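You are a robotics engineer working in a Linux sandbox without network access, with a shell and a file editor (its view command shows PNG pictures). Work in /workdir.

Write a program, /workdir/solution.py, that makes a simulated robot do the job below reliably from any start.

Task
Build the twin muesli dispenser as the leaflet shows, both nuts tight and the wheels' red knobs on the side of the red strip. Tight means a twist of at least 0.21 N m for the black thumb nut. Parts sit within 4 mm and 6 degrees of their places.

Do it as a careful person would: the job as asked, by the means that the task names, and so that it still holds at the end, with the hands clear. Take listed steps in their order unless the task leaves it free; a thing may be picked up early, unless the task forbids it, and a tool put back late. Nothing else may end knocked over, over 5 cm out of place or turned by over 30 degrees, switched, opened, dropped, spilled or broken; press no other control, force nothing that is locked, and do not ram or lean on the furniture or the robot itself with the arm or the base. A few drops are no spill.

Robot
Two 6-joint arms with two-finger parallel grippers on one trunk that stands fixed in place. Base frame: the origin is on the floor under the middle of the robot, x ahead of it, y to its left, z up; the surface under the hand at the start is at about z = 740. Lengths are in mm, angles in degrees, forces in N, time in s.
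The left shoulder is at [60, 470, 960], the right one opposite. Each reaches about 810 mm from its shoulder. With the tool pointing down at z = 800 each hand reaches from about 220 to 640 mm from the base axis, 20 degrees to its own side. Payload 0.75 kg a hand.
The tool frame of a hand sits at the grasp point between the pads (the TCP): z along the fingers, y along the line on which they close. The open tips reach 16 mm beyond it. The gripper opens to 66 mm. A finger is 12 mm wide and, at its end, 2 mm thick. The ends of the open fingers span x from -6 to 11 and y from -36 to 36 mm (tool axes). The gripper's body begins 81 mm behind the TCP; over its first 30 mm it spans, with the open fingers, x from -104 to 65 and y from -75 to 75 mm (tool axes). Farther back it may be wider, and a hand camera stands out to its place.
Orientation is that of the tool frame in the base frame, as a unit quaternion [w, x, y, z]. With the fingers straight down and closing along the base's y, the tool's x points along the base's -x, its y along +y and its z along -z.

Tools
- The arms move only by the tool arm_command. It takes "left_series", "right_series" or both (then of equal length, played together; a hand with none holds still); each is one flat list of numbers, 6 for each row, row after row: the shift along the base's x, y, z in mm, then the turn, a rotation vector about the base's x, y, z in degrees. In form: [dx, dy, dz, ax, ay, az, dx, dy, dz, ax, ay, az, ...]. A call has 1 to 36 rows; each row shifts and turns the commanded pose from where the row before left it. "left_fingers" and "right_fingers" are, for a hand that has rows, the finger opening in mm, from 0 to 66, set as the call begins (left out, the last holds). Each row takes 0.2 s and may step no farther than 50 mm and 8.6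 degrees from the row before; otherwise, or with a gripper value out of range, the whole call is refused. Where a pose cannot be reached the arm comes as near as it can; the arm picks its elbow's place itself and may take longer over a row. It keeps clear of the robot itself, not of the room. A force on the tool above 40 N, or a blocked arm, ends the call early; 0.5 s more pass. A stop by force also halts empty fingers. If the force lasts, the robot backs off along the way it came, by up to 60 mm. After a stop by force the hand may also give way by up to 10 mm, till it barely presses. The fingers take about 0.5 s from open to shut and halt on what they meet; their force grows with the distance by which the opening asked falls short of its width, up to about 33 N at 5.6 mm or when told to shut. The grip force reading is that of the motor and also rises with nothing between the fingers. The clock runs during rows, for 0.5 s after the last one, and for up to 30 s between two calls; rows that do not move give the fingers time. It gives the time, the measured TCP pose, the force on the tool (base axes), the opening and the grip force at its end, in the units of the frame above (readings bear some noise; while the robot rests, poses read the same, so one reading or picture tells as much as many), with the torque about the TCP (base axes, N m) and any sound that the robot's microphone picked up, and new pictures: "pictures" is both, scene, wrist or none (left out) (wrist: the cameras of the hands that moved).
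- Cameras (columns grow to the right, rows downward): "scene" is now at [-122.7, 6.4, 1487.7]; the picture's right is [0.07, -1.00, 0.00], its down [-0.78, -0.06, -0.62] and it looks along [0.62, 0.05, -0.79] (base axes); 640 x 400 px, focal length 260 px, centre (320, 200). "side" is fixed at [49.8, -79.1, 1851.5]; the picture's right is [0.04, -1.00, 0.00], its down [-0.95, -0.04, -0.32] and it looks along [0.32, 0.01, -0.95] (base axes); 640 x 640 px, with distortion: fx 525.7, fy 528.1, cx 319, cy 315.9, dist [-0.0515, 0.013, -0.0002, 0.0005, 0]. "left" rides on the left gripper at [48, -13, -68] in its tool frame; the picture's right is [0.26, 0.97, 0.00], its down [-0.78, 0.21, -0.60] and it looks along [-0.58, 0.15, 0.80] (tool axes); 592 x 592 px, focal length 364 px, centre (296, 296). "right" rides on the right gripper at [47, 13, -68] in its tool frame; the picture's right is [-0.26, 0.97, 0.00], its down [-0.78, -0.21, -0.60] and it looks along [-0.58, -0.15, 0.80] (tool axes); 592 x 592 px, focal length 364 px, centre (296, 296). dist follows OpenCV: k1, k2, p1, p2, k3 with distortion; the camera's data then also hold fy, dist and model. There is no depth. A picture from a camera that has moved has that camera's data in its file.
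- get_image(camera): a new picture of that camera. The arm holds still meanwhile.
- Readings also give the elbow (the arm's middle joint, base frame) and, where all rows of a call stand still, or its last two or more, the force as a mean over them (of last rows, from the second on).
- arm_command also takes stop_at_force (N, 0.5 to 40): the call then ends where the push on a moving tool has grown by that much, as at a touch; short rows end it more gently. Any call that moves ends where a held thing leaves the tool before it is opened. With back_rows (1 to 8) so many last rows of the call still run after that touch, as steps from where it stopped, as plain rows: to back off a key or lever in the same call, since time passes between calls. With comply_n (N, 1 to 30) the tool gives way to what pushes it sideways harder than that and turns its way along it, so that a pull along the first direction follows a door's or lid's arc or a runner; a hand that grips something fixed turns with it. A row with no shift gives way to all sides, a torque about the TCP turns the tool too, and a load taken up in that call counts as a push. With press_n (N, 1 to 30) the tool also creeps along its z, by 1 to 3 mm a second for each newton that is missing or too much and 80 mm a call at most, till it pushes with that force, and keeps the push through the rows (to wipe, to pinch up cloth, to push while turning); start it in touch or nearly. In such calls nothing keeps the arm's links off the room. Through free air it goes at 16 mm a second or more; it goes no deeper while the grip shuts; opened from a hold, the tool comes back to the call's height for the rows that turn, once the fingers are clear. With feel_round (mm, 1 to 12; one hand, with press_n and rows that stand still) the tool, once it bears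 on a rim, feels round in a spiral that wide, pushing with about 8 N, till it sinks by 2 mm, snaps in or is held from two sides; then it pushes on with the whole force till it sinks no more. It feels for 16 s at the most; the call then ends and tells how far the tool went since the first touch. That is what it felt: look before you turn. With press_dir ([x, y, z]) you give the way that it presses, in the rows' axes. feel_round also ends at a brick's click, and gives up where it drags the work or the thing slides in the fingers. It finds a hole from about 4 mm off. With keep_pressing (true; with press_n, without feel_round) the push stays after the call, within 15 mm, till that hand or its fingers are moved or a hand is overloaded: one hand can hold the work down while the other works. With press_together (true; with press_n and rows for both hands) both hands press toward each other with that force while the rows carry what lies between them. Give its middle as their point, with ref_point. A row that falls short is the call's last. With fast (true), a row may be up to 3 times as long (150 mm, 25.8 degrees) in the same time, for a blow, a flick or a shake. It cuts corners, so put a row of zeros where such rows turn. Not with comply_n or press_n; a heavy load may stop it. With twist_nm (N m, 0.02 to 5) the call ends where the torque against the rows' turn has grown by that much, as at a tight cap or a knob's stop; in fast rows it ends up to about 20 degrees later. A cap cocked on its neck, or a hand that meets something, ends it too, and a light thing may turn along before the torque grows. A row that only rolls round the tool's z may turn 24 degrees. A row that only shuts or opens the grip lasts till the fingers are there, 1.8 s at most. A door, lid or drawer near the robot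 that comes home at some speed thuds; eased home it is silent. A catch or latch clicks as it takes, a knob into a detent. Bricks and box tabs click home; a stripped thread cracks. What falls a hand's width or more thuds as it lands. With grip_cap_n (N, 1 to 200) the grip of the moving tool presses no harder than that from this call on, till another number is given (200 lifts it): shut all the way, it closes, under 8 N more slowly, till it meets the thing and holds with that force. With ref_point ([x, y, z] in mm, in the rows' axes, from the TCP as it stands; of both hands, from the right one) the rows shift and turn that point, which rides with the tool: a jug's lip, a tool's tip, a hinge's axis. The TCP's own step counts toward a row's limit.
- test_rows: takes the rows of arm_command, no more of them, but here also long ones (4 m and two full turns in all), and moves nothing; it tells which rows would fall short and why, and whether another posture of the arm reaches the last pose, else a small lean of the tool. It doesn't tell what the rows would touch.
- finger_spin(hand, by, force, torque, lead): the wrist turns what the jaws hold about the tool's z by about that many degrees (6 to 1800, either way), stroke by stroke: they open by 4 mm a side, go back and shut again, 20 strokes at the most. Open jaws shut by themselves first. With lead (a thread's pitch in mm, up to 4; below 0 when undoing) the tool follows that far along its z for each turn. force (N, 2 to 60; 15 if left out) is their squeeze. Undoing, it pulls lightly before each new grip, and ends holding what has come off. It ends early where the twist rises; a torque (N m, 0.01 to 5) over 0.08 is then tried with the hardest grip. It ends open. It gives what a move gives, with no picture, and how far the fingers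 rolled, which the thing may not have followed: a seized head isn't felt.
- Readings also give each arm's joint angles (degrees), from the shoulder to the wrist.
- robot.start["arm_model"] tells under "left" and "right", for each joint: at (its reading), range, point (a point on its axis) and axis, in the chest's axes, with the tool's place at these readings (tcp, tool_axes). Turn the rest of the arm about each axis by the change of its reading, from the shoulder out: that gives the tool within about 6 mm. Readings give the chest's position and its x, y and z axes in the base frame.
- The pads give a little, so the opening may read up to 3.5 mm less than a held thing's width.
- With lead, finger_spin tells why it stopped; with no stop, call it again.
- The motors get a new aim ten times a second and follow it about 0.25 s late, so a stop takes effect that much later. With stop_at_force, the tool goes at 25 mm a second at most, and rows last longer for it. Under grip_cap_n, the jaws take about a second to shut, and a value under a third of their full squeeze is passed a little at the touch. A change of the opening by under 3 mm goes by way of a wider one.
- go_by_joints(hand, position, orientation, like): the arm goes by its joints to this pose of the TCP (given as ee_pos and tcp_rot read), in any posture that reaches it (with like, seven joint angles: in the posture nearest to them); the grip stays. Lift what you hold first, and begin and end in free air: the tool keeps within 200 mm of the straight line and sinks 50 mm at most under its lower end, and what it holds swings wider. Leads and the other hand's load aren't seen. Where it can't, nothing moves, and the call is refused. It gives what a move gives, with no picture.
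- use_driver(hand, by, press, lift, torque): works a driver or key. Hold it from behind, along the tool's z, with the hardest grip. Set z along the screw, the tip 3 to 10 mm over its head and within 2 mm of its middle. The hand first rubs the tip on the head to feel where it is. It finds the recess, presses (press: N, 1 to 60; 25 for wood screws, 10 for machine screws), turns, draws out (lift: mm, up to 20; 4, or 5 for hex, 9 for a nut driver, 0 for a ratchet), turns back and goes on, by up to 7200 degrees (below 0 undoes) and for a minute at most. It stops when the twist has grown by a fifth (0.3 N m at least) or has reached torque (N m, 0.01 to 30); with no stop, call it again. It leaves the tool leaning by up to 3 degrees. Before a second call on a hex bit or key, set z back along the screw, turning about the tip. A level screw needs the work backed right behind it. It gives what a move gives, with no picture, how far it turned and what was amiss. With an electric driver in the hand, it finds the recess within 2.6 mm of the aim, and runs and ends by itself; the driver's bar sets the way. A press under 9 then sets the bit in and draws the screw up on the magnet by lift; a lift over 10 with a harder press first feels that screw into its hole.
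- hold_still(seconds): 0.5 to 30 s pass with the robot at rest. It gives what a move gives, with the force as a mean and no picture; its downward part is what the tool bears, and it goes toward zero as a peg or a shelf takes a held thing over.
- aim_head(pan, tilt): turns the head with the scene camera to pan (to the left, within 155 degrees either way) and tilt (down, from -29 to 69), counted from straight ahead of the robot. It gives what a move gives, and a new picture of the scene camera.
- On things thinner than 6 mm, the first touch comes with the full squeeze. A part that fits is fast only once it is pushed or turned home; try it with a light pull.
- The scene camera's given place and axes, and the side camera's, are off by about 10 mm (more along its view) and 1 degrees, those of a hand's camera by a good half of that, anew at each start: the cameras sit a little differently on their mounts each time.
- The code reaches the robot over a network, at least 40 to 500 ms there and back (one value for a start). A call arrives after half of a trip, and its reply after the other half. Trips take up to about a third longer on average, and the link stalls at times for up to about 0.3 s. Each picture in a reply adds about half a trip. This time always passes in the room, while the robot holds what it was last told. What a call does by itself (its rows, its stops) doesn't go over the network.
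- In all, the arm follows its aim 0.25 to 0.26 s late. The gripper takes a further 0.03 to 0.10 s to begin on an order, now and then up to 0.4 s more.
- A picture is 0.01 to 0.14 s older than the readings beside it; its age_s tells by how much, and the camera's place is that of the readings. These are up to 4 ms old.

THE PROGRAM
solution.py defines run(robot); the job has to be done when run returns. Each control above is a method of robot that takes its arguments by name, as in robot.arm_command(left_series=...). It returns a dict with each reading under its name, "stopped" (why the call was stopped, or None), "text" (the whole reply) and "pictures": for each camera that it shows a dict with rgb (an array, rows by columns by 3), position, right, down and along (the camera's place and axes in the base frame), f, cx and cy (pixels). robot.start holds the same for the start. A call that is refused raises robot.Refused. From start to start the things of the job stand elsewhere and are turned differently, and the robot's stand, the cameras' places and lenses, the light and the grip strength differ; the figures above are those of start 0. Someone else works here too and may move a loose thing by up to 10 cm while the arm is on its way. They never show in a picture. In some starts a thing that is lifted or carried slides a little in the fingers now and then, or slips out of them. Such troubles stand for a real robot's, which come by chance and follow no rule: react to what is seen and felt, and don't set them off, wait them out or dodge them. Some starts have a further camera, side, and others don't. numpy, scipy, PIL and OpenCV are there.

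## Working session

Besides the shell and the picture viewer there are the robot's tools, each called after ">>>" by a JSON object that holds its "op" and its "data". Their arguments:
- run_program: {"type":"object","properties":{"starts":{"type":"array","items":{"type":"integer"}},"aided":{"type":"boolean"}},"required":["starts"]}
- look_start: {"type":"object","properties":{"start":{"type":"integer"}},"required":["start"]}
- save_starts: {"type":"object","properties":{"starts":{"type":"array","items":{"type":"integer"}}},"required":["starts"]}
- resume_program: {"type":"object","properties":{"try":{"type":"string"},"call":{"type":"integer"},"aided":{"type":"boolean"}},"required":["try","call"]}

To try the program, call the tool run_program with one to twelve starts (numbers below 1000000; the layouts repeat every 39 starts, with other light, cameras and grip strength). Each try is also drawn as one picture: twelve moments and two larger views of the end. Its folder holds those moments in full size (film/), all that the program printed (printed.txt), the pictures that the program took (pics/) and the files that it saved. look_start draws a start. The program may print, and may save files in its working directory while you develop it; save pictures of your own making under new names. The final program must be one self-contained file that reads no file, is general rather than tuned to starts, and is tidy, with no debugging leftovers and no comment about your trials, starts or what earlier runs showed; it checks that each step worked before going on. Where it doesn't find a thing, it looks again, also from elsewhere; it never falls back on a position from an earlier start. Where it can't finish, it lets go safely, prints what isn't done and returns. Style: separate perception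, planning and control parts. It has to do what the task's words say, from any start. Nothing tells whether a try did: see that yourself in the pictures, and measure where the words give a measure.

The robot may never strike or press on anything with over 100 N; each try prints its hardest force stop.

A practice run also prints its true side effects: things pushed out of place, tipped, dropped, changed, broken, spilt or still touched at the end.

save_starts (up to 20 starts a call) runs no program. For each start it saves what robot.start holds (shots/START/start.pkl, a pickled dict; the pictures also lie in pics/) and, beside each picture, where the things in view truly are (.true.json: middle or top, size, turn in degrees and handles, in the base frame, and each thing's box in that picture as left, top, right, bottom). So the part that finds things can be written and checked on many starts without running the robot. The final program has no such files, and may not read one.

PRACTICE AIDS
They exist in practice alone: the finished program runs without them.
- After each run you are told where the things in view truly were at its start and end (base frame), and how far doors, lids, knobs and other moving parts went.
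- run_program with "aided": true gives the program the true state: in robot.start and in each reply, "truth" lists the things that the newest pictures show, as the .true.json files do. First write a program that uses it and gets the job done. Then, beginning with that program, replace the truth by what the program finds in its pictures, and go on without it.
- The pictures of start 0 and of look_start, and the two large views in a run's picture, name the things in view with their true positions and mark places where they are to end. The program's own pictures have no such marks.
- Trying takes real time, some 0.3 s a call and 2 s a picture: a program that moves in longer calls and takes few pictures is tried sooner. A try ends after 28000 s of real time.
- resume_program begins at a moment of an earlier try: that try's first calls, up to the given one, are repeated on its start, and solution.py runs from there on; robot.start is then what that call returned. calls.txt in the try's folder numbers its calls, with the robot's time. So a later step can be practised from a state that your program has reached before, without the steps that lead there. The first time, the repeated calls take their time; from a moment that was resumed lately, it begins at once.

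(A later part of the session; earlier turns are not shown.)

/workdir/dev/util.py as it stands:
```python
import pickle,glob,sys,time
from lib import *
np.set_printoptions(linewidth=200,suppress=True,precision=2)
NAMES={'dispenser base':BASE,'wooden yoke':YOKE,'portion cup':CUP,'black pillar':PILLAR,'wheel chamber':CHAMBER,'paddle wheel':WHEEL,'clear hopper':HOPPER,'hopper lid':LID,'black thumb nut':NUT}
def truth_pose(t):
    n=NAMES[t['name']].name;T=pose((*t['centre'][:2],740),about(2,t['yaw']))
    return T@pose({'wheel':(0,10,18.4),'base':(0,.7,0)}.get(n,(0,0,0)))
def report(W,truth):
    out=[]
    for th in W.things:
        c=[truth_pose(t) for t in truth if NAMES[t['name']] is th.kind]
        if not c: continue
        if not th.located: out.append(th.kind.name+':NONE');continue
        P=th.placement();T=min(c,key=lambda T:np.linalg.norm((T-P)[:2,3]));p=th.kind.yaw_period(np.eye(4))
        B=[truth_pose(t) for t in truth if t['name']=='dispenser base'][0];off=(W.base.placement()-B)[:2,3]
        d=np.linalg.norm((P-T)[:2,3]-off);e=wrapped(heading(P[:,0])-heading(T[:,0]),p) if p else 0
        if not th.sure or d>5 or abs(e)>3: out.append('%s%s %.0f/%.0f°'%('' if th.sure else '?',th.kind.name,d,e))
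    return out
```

View /workdir/start0/pics/000_scene.png

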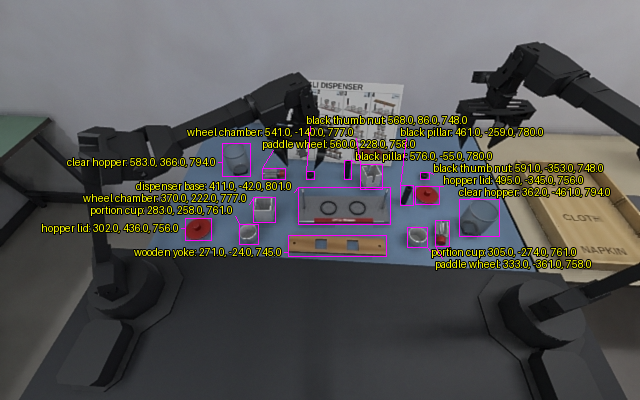

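```bash
cd /workdir; ls runs; ls runs/009_start6 | head -20; grep -v "joints allow" runs/009_start6/log.txt | sed -n 1,140p | cut -c1-230; cat dev/t_plan.py
```

```text
002_start1
004_start0
005_start0
006_start0
007_start0
008_start0
008_start1
008_start10
008_start11
008_start13
008_start14
008_start18
008_start21
008_start24
008_start25
008_start27
008_start5
009_start20
009_start22
009_start4
009_start6
010_start22
010_start4
011_start4
calls.txt
film
film.png
log.txt
o006.jpg
o008.jpg
o009.jpg
o010.jpg
o012.jpg
o013.jpg
o014.jpg
o015.jpg
o016.jpg
o018.jpg
o019.jpg
o020.jpg
o021.jpg
o022.jpg
o023.jpg
o025.jpg
[6 24s]  look l bas 0.79/765/2 yok 0.87/270/1 hop 0.71/305/11 lid 0.77/129/1 cup 0.77/109/2 pil 0.94/52/0 cha 0.66/146/9 nut 0.94/44/0  F[ 3. -3.  2.] op 65.7 unsure ['cup', 'pillar', 'nut', 'chamber', 'wheel', 'wheel', 'hopper', 
[8 44s]  look r bas 0.88/772/3 yok 0.81/224/1 pil 0.96/92/1 cup 0.89/18/2 hop 0.78/323/8 cha 0.83/175/10 lid 0.89/121/1  F[-0. -0.  0.] op 65.9 unsure ['cup', 'pillar', 'nut', 'wheel', 'wheel'] 6.2s
[9 54s]  look r hop 0.67/410/3 cha 0.89/263/2 cup 0.81/103/8 bas 0.91/14/0 pil 0.91/87/0  F[-2.  0. -1.] op 65.9 unsure ['cup', 'nut', 'wheel', 'wheel'] 1.3s
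[10 59s]  look r bas 0.87/785/1 yok 0.87/248/1 lid 0.86/158/5 cha 0.86/154/1 hop 0.64/154/1 hop 0.75/146/1 cup 0.81/133/1 pil 0.95/71/0 nut 0.90/60/0 whe 0.88/161/0  F[-3. -2. -1.] op 65.9 unsure ['cup', 'nut', 'wheel'] 2.0s
[12 69s]  look l bas 0.76/666/2 yok 0.86/377/2 hop 0.75/231/0 cha 0.59/128/0 lid 0.73/99/0 cup 0.74/85/0 whe 0.81/71/0 pil 0.88/61/0 pil 0.66/50/1 hop 0.66/38/2 nut 0.82/33/0 cup 0.87/157/2 whe 0.80/178/1 nut 0.91/61/0  F[ 2. -0. 
[13 76s]  look l yok 0.92/290/4 cup 0.76/181/3 lid 0.82/83/1 whe 0.71/84/0 bas 0.80/31/0 nut 0.71/35/0  F[-1.  1. -2.] op 65.7  0.5s
[13 76s] PICK cup left [317.8 276.4 761. ] tilt 10 drop 0.0 q [-30.7   9.6 127.3 -11.8  42.9  90. ]
[14 79s]  look l yok 0.92/279/2 cup 0.71/183/4 lid 0.84/82/0 whe 0.71/87/0 nut 0.78/36/0 bas 0.70/21/0  togo[ -3.   -3.  -27.6   0.2   0.5   0.1] F[ 1. -1. -1.] op 65.7  0.7s
[15 82s]  look l yok 0.93/225/0 cup 0.63/167/2 whe 0.67/87/0 lid 0.93/65/1 nut 0.78/38/0  togo[ 1.6 -0.6 -0.4 -0.  -0.1 -0.1] F[-0.  1.  0.] op 65.7  0.6s
[16 85s]  look l yok 0.93/226/1 cup 0.62/167/5 whe 0.68/87/0 lid 0.90/66/1 nut 0.76/38/0  togo[ 0.2 -0.1 -0.4  0.   0.1 -0. ] F[-2.  2. -0.] op 65.7  0.5s
[18 90s]  look l *cup 0.63/142/2 yok 0.90/210/0 whe 0.72/88/0 lid 0.89/61/0 nut 0.76/37/0 bas 0.88/17/0  inhand[ 0.2  0.1  0.1  0.   0.3 -0.1] true dz -0 tilt 0 F[ 3. -1. -1.] op 52.0  1.0s
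[18 90s] PLACE cup [467.7 104.8 753.7]  cost 0.4
[19 98s]  look l *cup 0.70/142/1 bas 0.81/157/7 pil 0.93/102/2 cha 0.55/157/0 hop 0.74/57/1  off[-0.5 -1.2 22.6  0.  -0.2 -0. ] inhand[ 0.4  0.1 -0.1  0.   0.3 -0.1] true dz 1 tilt 0 F[ 5. -5. -2.] op 52.0  0.4s
[20 101s]  look l *cup 0.69/142/0 bas 0.82/161/3 pil 0.93/115/1 hop 0.84/44/0  off[-1.2 -0.5 12.9 -0.1  0.1 -0.1] inhand[ 0.5  0.1 -0.2  0.   0.3 -0.1] true dz 0 tilt 1 F[ 5. -5. -2.] op 52.0  0.4s
[21 104s]  look l *cup 0.69/142/0 bas 0.83/160/3 pil 0.91/115/1 hop 0.87/41/0  off[-0.4 -0.3  8.7 -0.   0.1  0.1] inhand[ 0.5  0.1 -0.2  0.   0.3 -0.1] true dz 1 tilt 1 F[ 4. -4. -1.] op 52.0  0.3s
[22 107s]  look l *cup 0.73/128/0 bas 0.82/162/4 pil 0.88/115/0 cha 0.50/100/0 hop 0.88/40/0  off[-0.9  0.4  0.5 -0.   0.  -0. ] inhand[ 0.5  0.1 -0.2  0.   0.4 -0.1] true dz -0 tilt 0 F[-2.  2. -1.] op 52.0  0.4s
[23 109s]  look l *cup 0.68/142/0 bas 0.84/162/2 pil 0.87/115/1 hop 0.85/39/0  off[ 0.  -0.2  0.6 -0.2 -0.1 -0.1] inhand[ 0.5  0.1 -0.2  0.1  0.4 -0.1] true dz -0 tilt 1 F[-2.  2. -1.] op 52.0  0.3s
[25 114s]  look l bas 0.85/289/1 cup 0.75/181/1 hop 0.73/212/0 pil 0.93/116/1  F[-1.  1. -1.] op 65.7  0.6s
[25 114s] PLACED cup [ 0.  -0.6  0.3  0.1 -0.  -0.2]
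[27 124s]  look r hop 0.70/481/2 cup 0.76/187/2 pil 0.96/66/1 bas 0.86/25/0  F[ 1. -0. -2.] op 65.9  0.5s
[27 124s] PICK cup right [ 487.3 -192.1  761.2] tilt 20 drop 0.0 q [ 40.2  29.3  96.4 -21.8  40.1  51.7]
[28 128s]  look r hop 0.66/448/9 cup 0.72/187/1 cha 0.51/190/1 pil 0.91/64/1  togo[ 10.1   0.3 -26.2   0.1  -0.1  -0.1] F[-2. -1. -0.] op 65.9  0.3s
[29 131s]  look r hop 0.68/145/1 cup 0.66/166/1 pil 0.98/52/1  togo[-0.2 -0.5  0.2  0.  -0.   0.3] F[ 1.  0. -1.] op 65.9  0.4s
[31 136s]  look r *cup 0.61/136/2 hop 0.77/260/1  inhand[ 0.5 -0.  -0.3 -0.2  0.2 -0.4] true dz -0 tilt 0 F[ 3.  1. -2.] op 52.5  0.7s
[31 136s] PLACE cup [479.8   5.  753.6]  cost 1.9
[32 144s]  look r *cup 0.68/136/0 bas 0.77/121/5 hop 0.77/334/2 cha 0.82/232/1 lid 0.75/26/0  off[-1.  -1.6 21.1 -0.4  0.  -0.2] inhand[ 0.4 -0.1 -0.3 -0.2  0.2 -0.4] true dz 0 tilt 0 F[-1. -1. -2.] op 52.5  0.5s
[33 147s]  look r *cup 0.67/136/0 bas 0.72/106/3 hop 0.84/333/5 cha 0.83/169/4 lid 0.68/19/0  off[ 2.2 -0.7 13.1 -0.  -0.3 -0.4] inhand[ 0.4 -0.1 -0.4 -0.2  0.2 -0.4] true dz 0 tilt 0 F[ 6.  6. -2.] op 52.5  0.4s
[34 149s]  look r *cup 0.70/136/0 bas 0.79/113/2 hop 0.85/333/1 cha 0.81/203/1 lid 0.72/25/0  off[ 0.2  0.3  9.6  0.2 -0.2 -0.1] inhand[ 0.4 -0.1 -0.4 -0.2  0.2 -0.3] true dz -0 tilt 0 F[-2. -2. -2.] op 52.5  0.7s
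[35 153s]  look r *cup 0.66/135/3 bas 0.79/110/2 hop 0.77/336/5 cha 0.83/188/1 lid 0.73/26/0  off[ 0.5  0.7  1.  -0.1  0.1 -0.2] inhand[ 0.4 -0.1 -0.4 -0.2  0.5 -0.3] true dz 0 tilt 0 F[ 3.  2. -0.] op 52.5  0.5s
[36 155s]  look r *cup 0.66/135/2 bas 0.78/109/2 hop 0.77/335/3 cha 0.83/188/1 lid 0.69/25/0  off[ 0.7  0.8  0.7  0.1 -0.  -0.1] inhand[ 0.5 -0.1 -0.4 -0.2  0.8 -0.3] true dz -0 tilt 0 F[ 1.  1. -2.] op 52.5  0.9s
[38 161s]  look r bas 0.82/291/1 hop 0.80/313/0 cup 0.76/187/1 cha 0.77/233/1 lid 0.76/83/1 pil 0.97/62/1  F[-5. -6. -2.] op 66.0  1.0s
[38 161s] PLACED cup [ 0.5  0.8  0.6 -0.1 -0.1 -0.2]
[40 174s]  look l pil 0.93/123/1  F[-0. -0. -2.] op 43.8  0.5s
[40 174s] PICK pillar left [616.4  58.4 780.1] tilt 35 drop 0.0 q [-36.1  47.4  61.1  -1.3  37.1   6.5]
[41 177s]  look l pil 0.92/117/2  togo[ 11.6 -10.2 -25.3   0.3  -0.   -0.2] F[-4.  4.  0.] op 43.8  0.4s
[42 180s]  look l pil 0.87/115/1  togo[-2.   0.  -2.   0.2  0.3 -0. ] F[ 5. -3. -0.] op 43.8  0.5s
[43 183s]  look l pil 0.89/121/2  togo[ 1.   1.   0.8 -0.2  0.  -0. ] F[ 8. -5. -2.] op 43.8  0.1s
[44 185s]  look l pil 0.89/122/2  togo[ 1.1  1.4 -0.   0.2 -0.2  0.2] F[ 2. -1. -2.] op 43.8  0.1s
[46 190s]  look l *pil 0.94/99/5  inhand[-0.2  0.2  0.1 -0.5 -0.   0.2] true dz -0 tilt 0 F[ 4. -3. -1.] op 22.7  0.3s
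[46 190s] PLACE pillar [457.  188.8 753.7]  cost 4.1
[47 196s]  look l *pil 0.80/98/1 bas 0.83/241/5 yok 0.96/226/1 cup 0.75/109/2 hop 0.73/141/1 cha 0.64/110/1  off[ -2.7   4.7 120.9   0.8   0.5   0.1] inhand[-0.   0.1 -0.1 -0.5 -0.1  0.2] true dz -1 tilt 1 F[-3.  0. -2.] op 22.7  
[48 199s]  look l *pil 0.81/98/0 bas 0.85/229/1 yok 0.96/237/0 cup 0.75/101/1 hop 0.73/141/0 cha 0.65/110/0  off[  0.1   0.9 115.3   0.3   0.2   0.2] inhand[ 0.1  0.  -0.1 -0.5 -0.1  0.2] true dz -0 tilt 1 F[-2.  1. -2.] op 22.7  
[49 202s]  look l *pil 0.80/98/0 bas 0.84/221/2 yok 0.96/244/0 cup 0.76/98/1 hop 0.75/141/0 cha 0.66/117/0  off[  1.4  -0.3 113.1  -0.1  -0.2   0.2] inhand[ 0.1  0.  -0.2 -0.5 -0.1  0.1] true dz 0 tilt 0 F[ 2. -1. -1.] op 22.7  0.
[50 204s]  look l *pil 0.82/98/0 bas 0.84/230/1 yok 0.96/235/0 cup 0.75/103/0 hop 0.73/143/0 cha 0.65/120/0  off[ -0.3   0.1 111.5  -0.1   0.1  -0.3] inhand[ 0.1  0.  -0.2 -0.4 -0.2  0.1] true dz 1 tilt 0 F[-2.  0. -2.] op 22.7  0
[51 208s]  look l *pil 0.83/98/0 bas 0.86/211/1 yok 0.96/242/0 cup 0.79/100/0 hop 0.75/137/0 cha 0.71/84/0  off[ 0.5  0.4 99.9  0.1  0.1  0.1] inhand[ 0.1 -0.  -0.2 -0.4 -0.2  0.1] true dz 0 tilt 0 F[ 2.  0. -2.] op 22.7  0.3s
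[52 213s]  look l *pil 0.87/86/0 bas 0.82/149/3 yok 0.93/138/1 nut 0.66/16/0  off[-0.4  0.4  0.4  0.4  0.5  0.1] inhand[-0.1 -0.1 -0.7  0.3 -0.  -0.4] true dz -0 tilt 1 F[ 2. -1.  0.] op 22.4  1.2s
[54 219s]  look l bas 0.78/229/5 yok 0.94/324/2 cup 0.74/123/1 pil 0.90/113/1 lid 0.75/75/1 whe 0.71/82/0 nut 0.54/30/0  F[ 3. -2. -1.] op 43.4  0.9s
[54 219s] PLACED pillar [-0.6  0.2  0.1 -0.  -0.1  0. ]
[56 231s]  look r hop 0.72/334/3 hop 0.79/246/0 cha 0.90/152/0 pil 0.84/114/1 cha 0.77/145/0 bas 0.74/51/2  F[ 4.  1. -0.] op 43.9  0.5s
[56 231s] PICK pillar right [ 597.3 -299.4  779.9] tilt 10 drop 0.0 q [ 14.6  44.6  58.    7.4  73.1 -69.7]
[57 234s]  look r hop 0.71/299/3 hop 0.80/205/1 pil 0.82/119/1 cha 0.76/153/1 cha 0.94/63/0 bas 0.70/65/1 nut 0.85/15/0  togo[  1.6   4.9 -28.2   0.2   0.    0. ] F[-5. -2. -2.] op 43.9  0.4s
[58 238s]  look r hop 0.76/242/1 pil 0.80/122/1 cha 0.64/155/1 hop 0.65/127/0 cha 0.96/35/0  togo[-0.8  0.6 -0.7  0.2  0.3  0.2] F[ 0. -1. -1.] op 43.9  0.5s
[59 240s]  look r hop 0.75/258/1 pil 0.83/121/1 cha 0.60/155/0 hop 0.65/128/1 cha 0.95/30/0  togo[ 1.6 -0.9  0.8 -0.2 -0.5  0.1] F[-0.  1. -0.] op 43.9  0.5s
[60 243s]  look r hop 0.76/249/2 pil 0.79/121/1 cha 0.65/155/0 hop 0.58/128/1 cha 0.94/35/0  togo[-1.  -0.2 -2.3  0.   0.3 -0.3] F[-1. -0. -1.] op 43.9  0.2s
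[62 247s]  look r *pil 0.87/90/1 hop 0.73/170/0 hop 0.77/255/1 cha 0.95/47/1  inhand[ 0.9  0.1  2.  -0.4 -0.2  0.4] true dz 0 tilt 1 F[ 1.  1. -2.] op 23.1  0.3s
[62 247s] PLACE pillar [490.6 -79.3 753.5]  cost 0.6
[63 253s]  look r *pil 0.92/90/0 bas 0.80/301/0 cup 0.85/176/1 cup 0.90/101/1 hop 0.53/97/0  off[  0.1  -0.9 127.8  -0.2   0.2  -0.1] inhand[ 0.9  0.1  2.  -0.5 -0.1  0.4] true dz 1 tilt 1 F[4. 2. 1.] op 23.1  0.3s
[64 255s]  look r *pil 0.88/90/0 bas 0.81/288/3 cup 0.83/177/0 hop 0.51/80/1  off[  2.2   0.4 115.8   0.2  -0.4   0.1] inhand[ 0.9  0.   2.  -0.5 -0.1  0.4] true dz 1 tilt 0 F[9. 8. 2.] op 23.1  0.2s
[65 258s]  look r *pil 0.90/90/0 bas 0.81/287/0 cup 0.84/177/0 hop 0.52/82/0  off[  0.    0.1 111.3   0.2   0.1   0.1] inhand[ 0.9  0.   2.  -0.5 -0.1  0.4] true dz 0 tilt 1 F[ 4.  5. -0.] op 23.1  0.2s
[66 261s]  look r *pil 0.90/90/0 bas 0.81/272/1 cup 0.81/180/0 cup 0.90/45/0  off[ -0.3  -0.3 101.4  -0.2  -0.1  -0. ] inhand[ 0.9  0.   2.  -0.5  0.   0.4] true dz 0 tilt 1 F[ 4.  3. -1.] op 23.1  0.4s
[67 266s]  look r *pil 0.86/80/1 bas 0.78/139/6 cup 0.76/22/0  off[-0.  -0.2  0.3 -0.2 -0.1 -0.3] inhand[ 0.9  0.   2.  -0.4  0.1  0.4] true dz 0 tilt 0 F[-3. -3. -0.] op 23.1  0.5s
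[69 272s]  look r bas 0.82/227/3 hop 0.82/179/0 pil 0.88/103/1 cup 0.77/100/1  F[-0. -1. -2.] op 44.2  0.7s
[69 272s] PLACED pillar [ 0.5  0.3  0.5  0.1 -0.4 -0.6]
[71 284s]  look l yok 0.92/244/14 lid 0.87/118/1 bas 0.82/85/1 whe 0.84/113/2 nut 0.84/53/0  F[ 0. -2. -1.] op 65.8  0.7s
[71 284s] PICK yoke left [322.9  45.4 745. ] tilt 10 drop 0.0 q [-56.2  33.6  89.9  -5.3  48.8  39.4]
[72 288s]  look l yok 0.91/241/9 lid 0.89/116/0 whe 0.81/122/1 nut 0.78/56/0 bas 0.86/32/0  togo[ -0.6  -4.8 -28.9   0.1  -0.1   0.1] F[-0. -1. -1.] op 65.8  0.4s
[73 291s]  look l yok 0.92/237/6 whe 0.74/121/1 lid 0.85/106/0 nut 0.79/59/1  togo[-0.4  0.6 -1.6  0.2  0.1  0. ] F[ 1. -2. -1.] op 65.8  0.5s
[74 294s]  look l yok 0.92/230/4 whe 0.75/120/1 lid 0.92/89/0 nut 0.78/60/1  togo[-0.3 -0.3  1.8 -0.2  0.   0. ] F[ 2. -3. -2.] op 65.8  0.3s
[75 296s]  look l yok 0.91/237/10 whe 0.76/121/1 lid 0.86/106/1 nut 0.78/59/1  togo[-0.7  1.2 -1.8  0.3  0.2  0. ] F[ 1.  0. -1.] op 65.8  0.3s
[77 301s]  look l *yok 0.91/227/2 whe 0.85/59/2 lid 0.88/118/1 nut 0.77/58/0 bas 0.96/19/0  inhand[ 1.1 -0.1  1.6  0.1  0.1 -0.1] true dz 0 tilt 0 F[ 2. -4. -2.] op 57.4  0.8s
[77 301s] PLACE yoke [474.5  54.7 833.6]  cost 0.5
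[78 305s] EXC Traceback (most recent call last):
  File "solution.py", line 2071, in run
    try: _run(Proxy(robot))
         ~~~~^^^^^^^^^^^^^^
  File "solution.py", line 1992, in run
    Job(robot).run()
    ~~~~~~~~~~~~~~^^
  File "solution.py", line 1800, in run
    self.install(step, offset)
    ~~~~~~~~~~~~^^^^^^^^^^^^^^
  File "solution.py", line 1885, in install
    self.bring(thing, goal)
    ~~~~~~~~~~^^^^^^^^^^^^^
  File "solution.py", line 1891, in bring
    self.place(arm, thing, plan, goal)
    ~~~~~~~~~~^^^^^^^^^^^^^^^^^^^^^^^^
  File "solution.py", line 2058, in place
    r = _place(self, arm, thing, plan, goal)
  File "solution.py", line 1943, in place
    self.travel(arm, arm.hand.joints_for(aim(entry + ABOVE)), picture=True)
    ~~~~~~~~~~~^^^^^^^^^^^^^^^^^^^^^^^^^^^^^^^^^^^^^^^^^^^^^^^^^^^^^^^^^^^^
  File "solution.py", line 1812, in travel
    arm.follow(route, 30 if self.world.load(hand) else 40, opening, picture)
    ~~~~~~~~~~^^^^^^^^^^^^^^^^^^^^^^^^^^^^^^^^^^^^^^^^^^^^^^^^^^^^^^^^^^^^^^
  File "solution.py", line 1748, in follow
    raise Setback(f"the {self.hand.name} arm was stopped ({reply['stopped']})")
<run_path>.Setback: the left arm was stopped (stopped in row 10 (left hand): the held thing left the tool; the commanded pose is now the measured one)

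from util import *
def setup(k):
    st=pickle.load(open(f'/workdir/shots/{k}/start.pkl','rb'));W=World(st)
    import json
    truth={}
    for f in glob.glob(f'/workdir/shots/{k}/pics/*.true.json'):
        j=json.load(open(f));j=j['things'] if isinstance(j,dict) else j
        for t in j: truth[(t['name'],*t['centre'])]=t
    for t in truth.values():
        th=[x for x in W.all(NAMES[t['name']]) if not x.located][0];th.local=truth_pose(t);th.located=th.sure=True
    lf=W.all(LEAFLET)[0];LF={0:(647,-23,-3),1:(669,-55,7),10:(694,-26,8),11:(711,138,5),13:(686,-84,7),14:(746,-33,0),18:(752,49,-8),21:(611,62,7),24:(642,24,8),25:(676,161,3),27:(717,-6,-2),5:(695,-5,1)}
    x,y,a=LF.get(k,(max([640]+[t.local[0,3]+65 for t in W.things if t.located and abs(t.local[1,3])<230]),0,0));lf.local=pose((x,y,740),about(2,a));lf.located=True
    return W

def goals(W):
    out=[];done=set()
    for step in STEPS:
        for off in step.offsets:
            g=Goal(pose((off,0,step.height)),[spun(1,a) for a in range(0,360,15)] if step.kind is WHEEL else step.kind.twins(),step,W.base)
            ths=[t for t in W.all(step.kind) if t.located and t not in done]
            if not ths: continue
            oth=[o for o in step.offsets if o!=off]
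            def d(t,o): return np.linalg.norm(t.centre()-carry(W.base.local,(o,0,0)))**2
            th=ths[0] if len(ths)==1 or d(ths[0],off)+d(ths[1],oth[0])<d(ths[1],off)+d(ths[0],oth[0]) else ths[1]
            done.add(th);out.append((th,g))
    return out
def main(k):
    W=setup(k);P=Planner(W);txt='%2d b%s '%(k,np.r_[W.base.local[:2,3],heading(W.base.local[:,0])].round().astype(int));t0=time.time()
    G=goals(W);sv={t:t.local for t,g in G};awk=[]
    for th,g in G:
        a,b=P.standing(th),P.destination(th,g)
        if not transfer(a,b,14): awk.append((th,g,b))
        th.local=g.placement()
    for t in sv:t.local=sv[t]
    for rnd in range(2):
        for th,g,b in list(awk):
            st=P.relay(th,P.standing(th),b)
            if st: th.local=st.local;awk.remove((th,g,b));txt+=' R'+th.kind.name[:2]
    for th,g in G:
        a,b=P.standing(th),P.destination(th,g);tr=transfer(a,b)
        if not tr:
            st=P.relay(th,a,b)
            if st: th.local=st.local;txt+=' r'+th.kind.name[:2];tr=transfer(P.standing(th),b)
        if not tr: txt+=' FAIL %s %s pick %s(%.0f) place %s;'%(th.kind.name,th.centre()[:2].round(),bool(transfer(a,a)),min(x.min() for x in a.strains.values()),bool(transfer(b,b)))
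        elif tr.cost>8: txt+=' %s:%.0f'%(th.kind.name,tr.cost)
        th.local=g.placement()
    print(txt,'%.0fs'%(time.time()-t0),flush=True)
if __name__=='__main__':
    for a in sys.argv[1:]: main(int(a))
```

```bash
cd /workdir; cat dev/x_servo.py; ls tmp | head -80; cat dev/util.py; cat dev/build.py
```

```text
def _run(robot):
    job = Job(robot); L = []
    arm = list(job.arms.values())[0]; hand = arm.hand
    job.engage(hand)
    q0 = arm.linkage.joints(pose((430, 130, 1000), about(2, 20) @ DOWN))
    job.travel(arm, q0, picture=True)
    c0 = q0 - arm.servo.lag(q0, 0)
    def note(tag, r):
        L.append((tag, arm.linkage.joints(arm.command) - c0, hand.joints - c0, r[hand.name + '_wrist_force'], r[hand.name + '_ft_torque'], r['time']))
        pickle.dump(L, open('stair.pkl', 'wb'))
    def go(tag, rows, mask=np.ones(6)):
        note(tag, arm.play([c0 + np.array(x) * mask for x in rows], picture=True))
    def raw(tag, rows):
        r = arm.call('arm_command', left_series=np.ravel(rows).tolist(), pictures='wrist')
        for row in rows: arm.command = nudged(arm.command, np.array(row, float))
        note(tag, r)
    go('pre', [0, 0])
    for k in range(2): raw('tinyroll', [[0, 0, 0, 0, 0, 0.04]] * 36)
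    for k in range(2): raw('tinyz', [[0, 0, 0.04, 0, 0, 0]] * 36)
    raw('up', [[0, 0, 3, 0, 0, 0]] * 4)
    for k in range(10): raw('z', [[0, 0, 1, 0, 0, 0]] + [[0] * 6] * 2)
    go('back', [0, 0, 0, 0])
    E = np.eye(6)[2]
    for x in np.arange(0.1, 1.55, 0.1): go('elbow', [x, x, x], E)
    go('back', [0, 0, 0, 0])
    for k in range(5):
        go('slow', list(np.linspace(0, -1.5, 4)) + list(np.linspace(-1.5, 0, 30)) + [0, 0])
    for k in range(5):
        go('fast', [-1.5] * 4 + [0] * 5)
    for k in range(3): go('wait', [0] * 5)
    for k in range(5):
        go('away', [-1.5] * 4)
        T = arm.linkage.tool(c0); arm.command = T
        r = arm.call("go_by_joints", hand=hand.name, position=T[:3, 3].tolist(), orientation=np.roll(Rotation.from_matrix(T[:3, :3]).as_quat(), 1).tolist(), like=np.insert(hand.joints * arm.linkage.senses, 2, 0.0).tolist())
        go('joints', [0])
D.pkl
P.pkl
a.png
b.png
c.png
cal0.pkl
col.pkl
f0.png
f1.png
f10.png
f11.png
f12.png
f13.png
f14.png
f15.png
f16.png
f17.png
f18.png
f19.png
f2.png
f20.png
f21.png
f22.png
f23.png
f24.png
f25.png
f26.png
f27.png
f28.png
f29.png
f3.png
f30.png
f31.png
f32.png
f33.png
f34.png
f35.png
f36.png
f37.png
f38.png
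f39.png
f4.png
f40.png
f41.png
f42.png
f43.png
f44.png
f45.png
f46.png
f47.png
f5.png
f6.png
f7.png
f8.png
f9.png
fk.py
fric.pkl
g0.png
g1.png
g2.png
g3.png
g4.png
g5.png
g6.png
g7.png
g8.png
leaf.pkl
m.png
mont.py
o1.txt
o2.txt
p.py
p2.py
reach.py
scenes.pkl
servo_seq.pkl
st.py
st2.py
st3.py
stats.py
import pickle,glob,sys,time
from lib import *
np.set_printoptions(linewidth=200,suppress=True,precision=2)
NAMES={'dispenser base':BASE,'wooden yoke':YOKE,'portion cup':CUP,'black pillar':PILLAR,'wheel chamber':CHAMBER,'paddle wheel':WHEEL,'clear hopper':HOPPER,'hopper lid':LID,'black thumb nut':NUT}
def truth_pose(t):
    n=NAMES[t['name']].name;T=pose((*t['centre'][:2],740),about(2,t['yaw']))
    return T@pose({'wheel':(0,10,18.4),'base':(0,.7,0)}.get(n,(0,0,0)))
def report(W,truth):
    out=[]
    for th in W.things:
        c=[truth_pose(t) for t in truth if NAMES[t['name']] is th.kind]
        if not c: continue
        if not th.located: out.append(th.kind.name+':NONE');continue
        P=th.placement();T=min(c,key=lambda T:np.linalg.norm((T-P)[:2,3]));p=th.kind.yaw_period(np.eye(4))
        B=[truth_pose(t) for t in truth if t['name']=='dispenser base'][0];off=(W.base.placement()-B)[:2,3]
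        d=np.linalg.norm((P-T)[:2,3]-off);e=wrapped(heading(P[:,0])-heading(T[:,0]),p) if p else 0
        if not th.sure or d>5 or abs(e)>3: out.append('%s%s %.0f/%.0f°'%('' if th.sure else '?',th.kind.name,d,e))
    return out
import glob,sys
open(sys.argv[1] if len(sys.argv)>1 else '/workdir/dev/lib.py','w').write(''.join(open(f).read() for f in sorted(glob.glob('/workdir/src/*.py'))).rstrip()+'\n')
```

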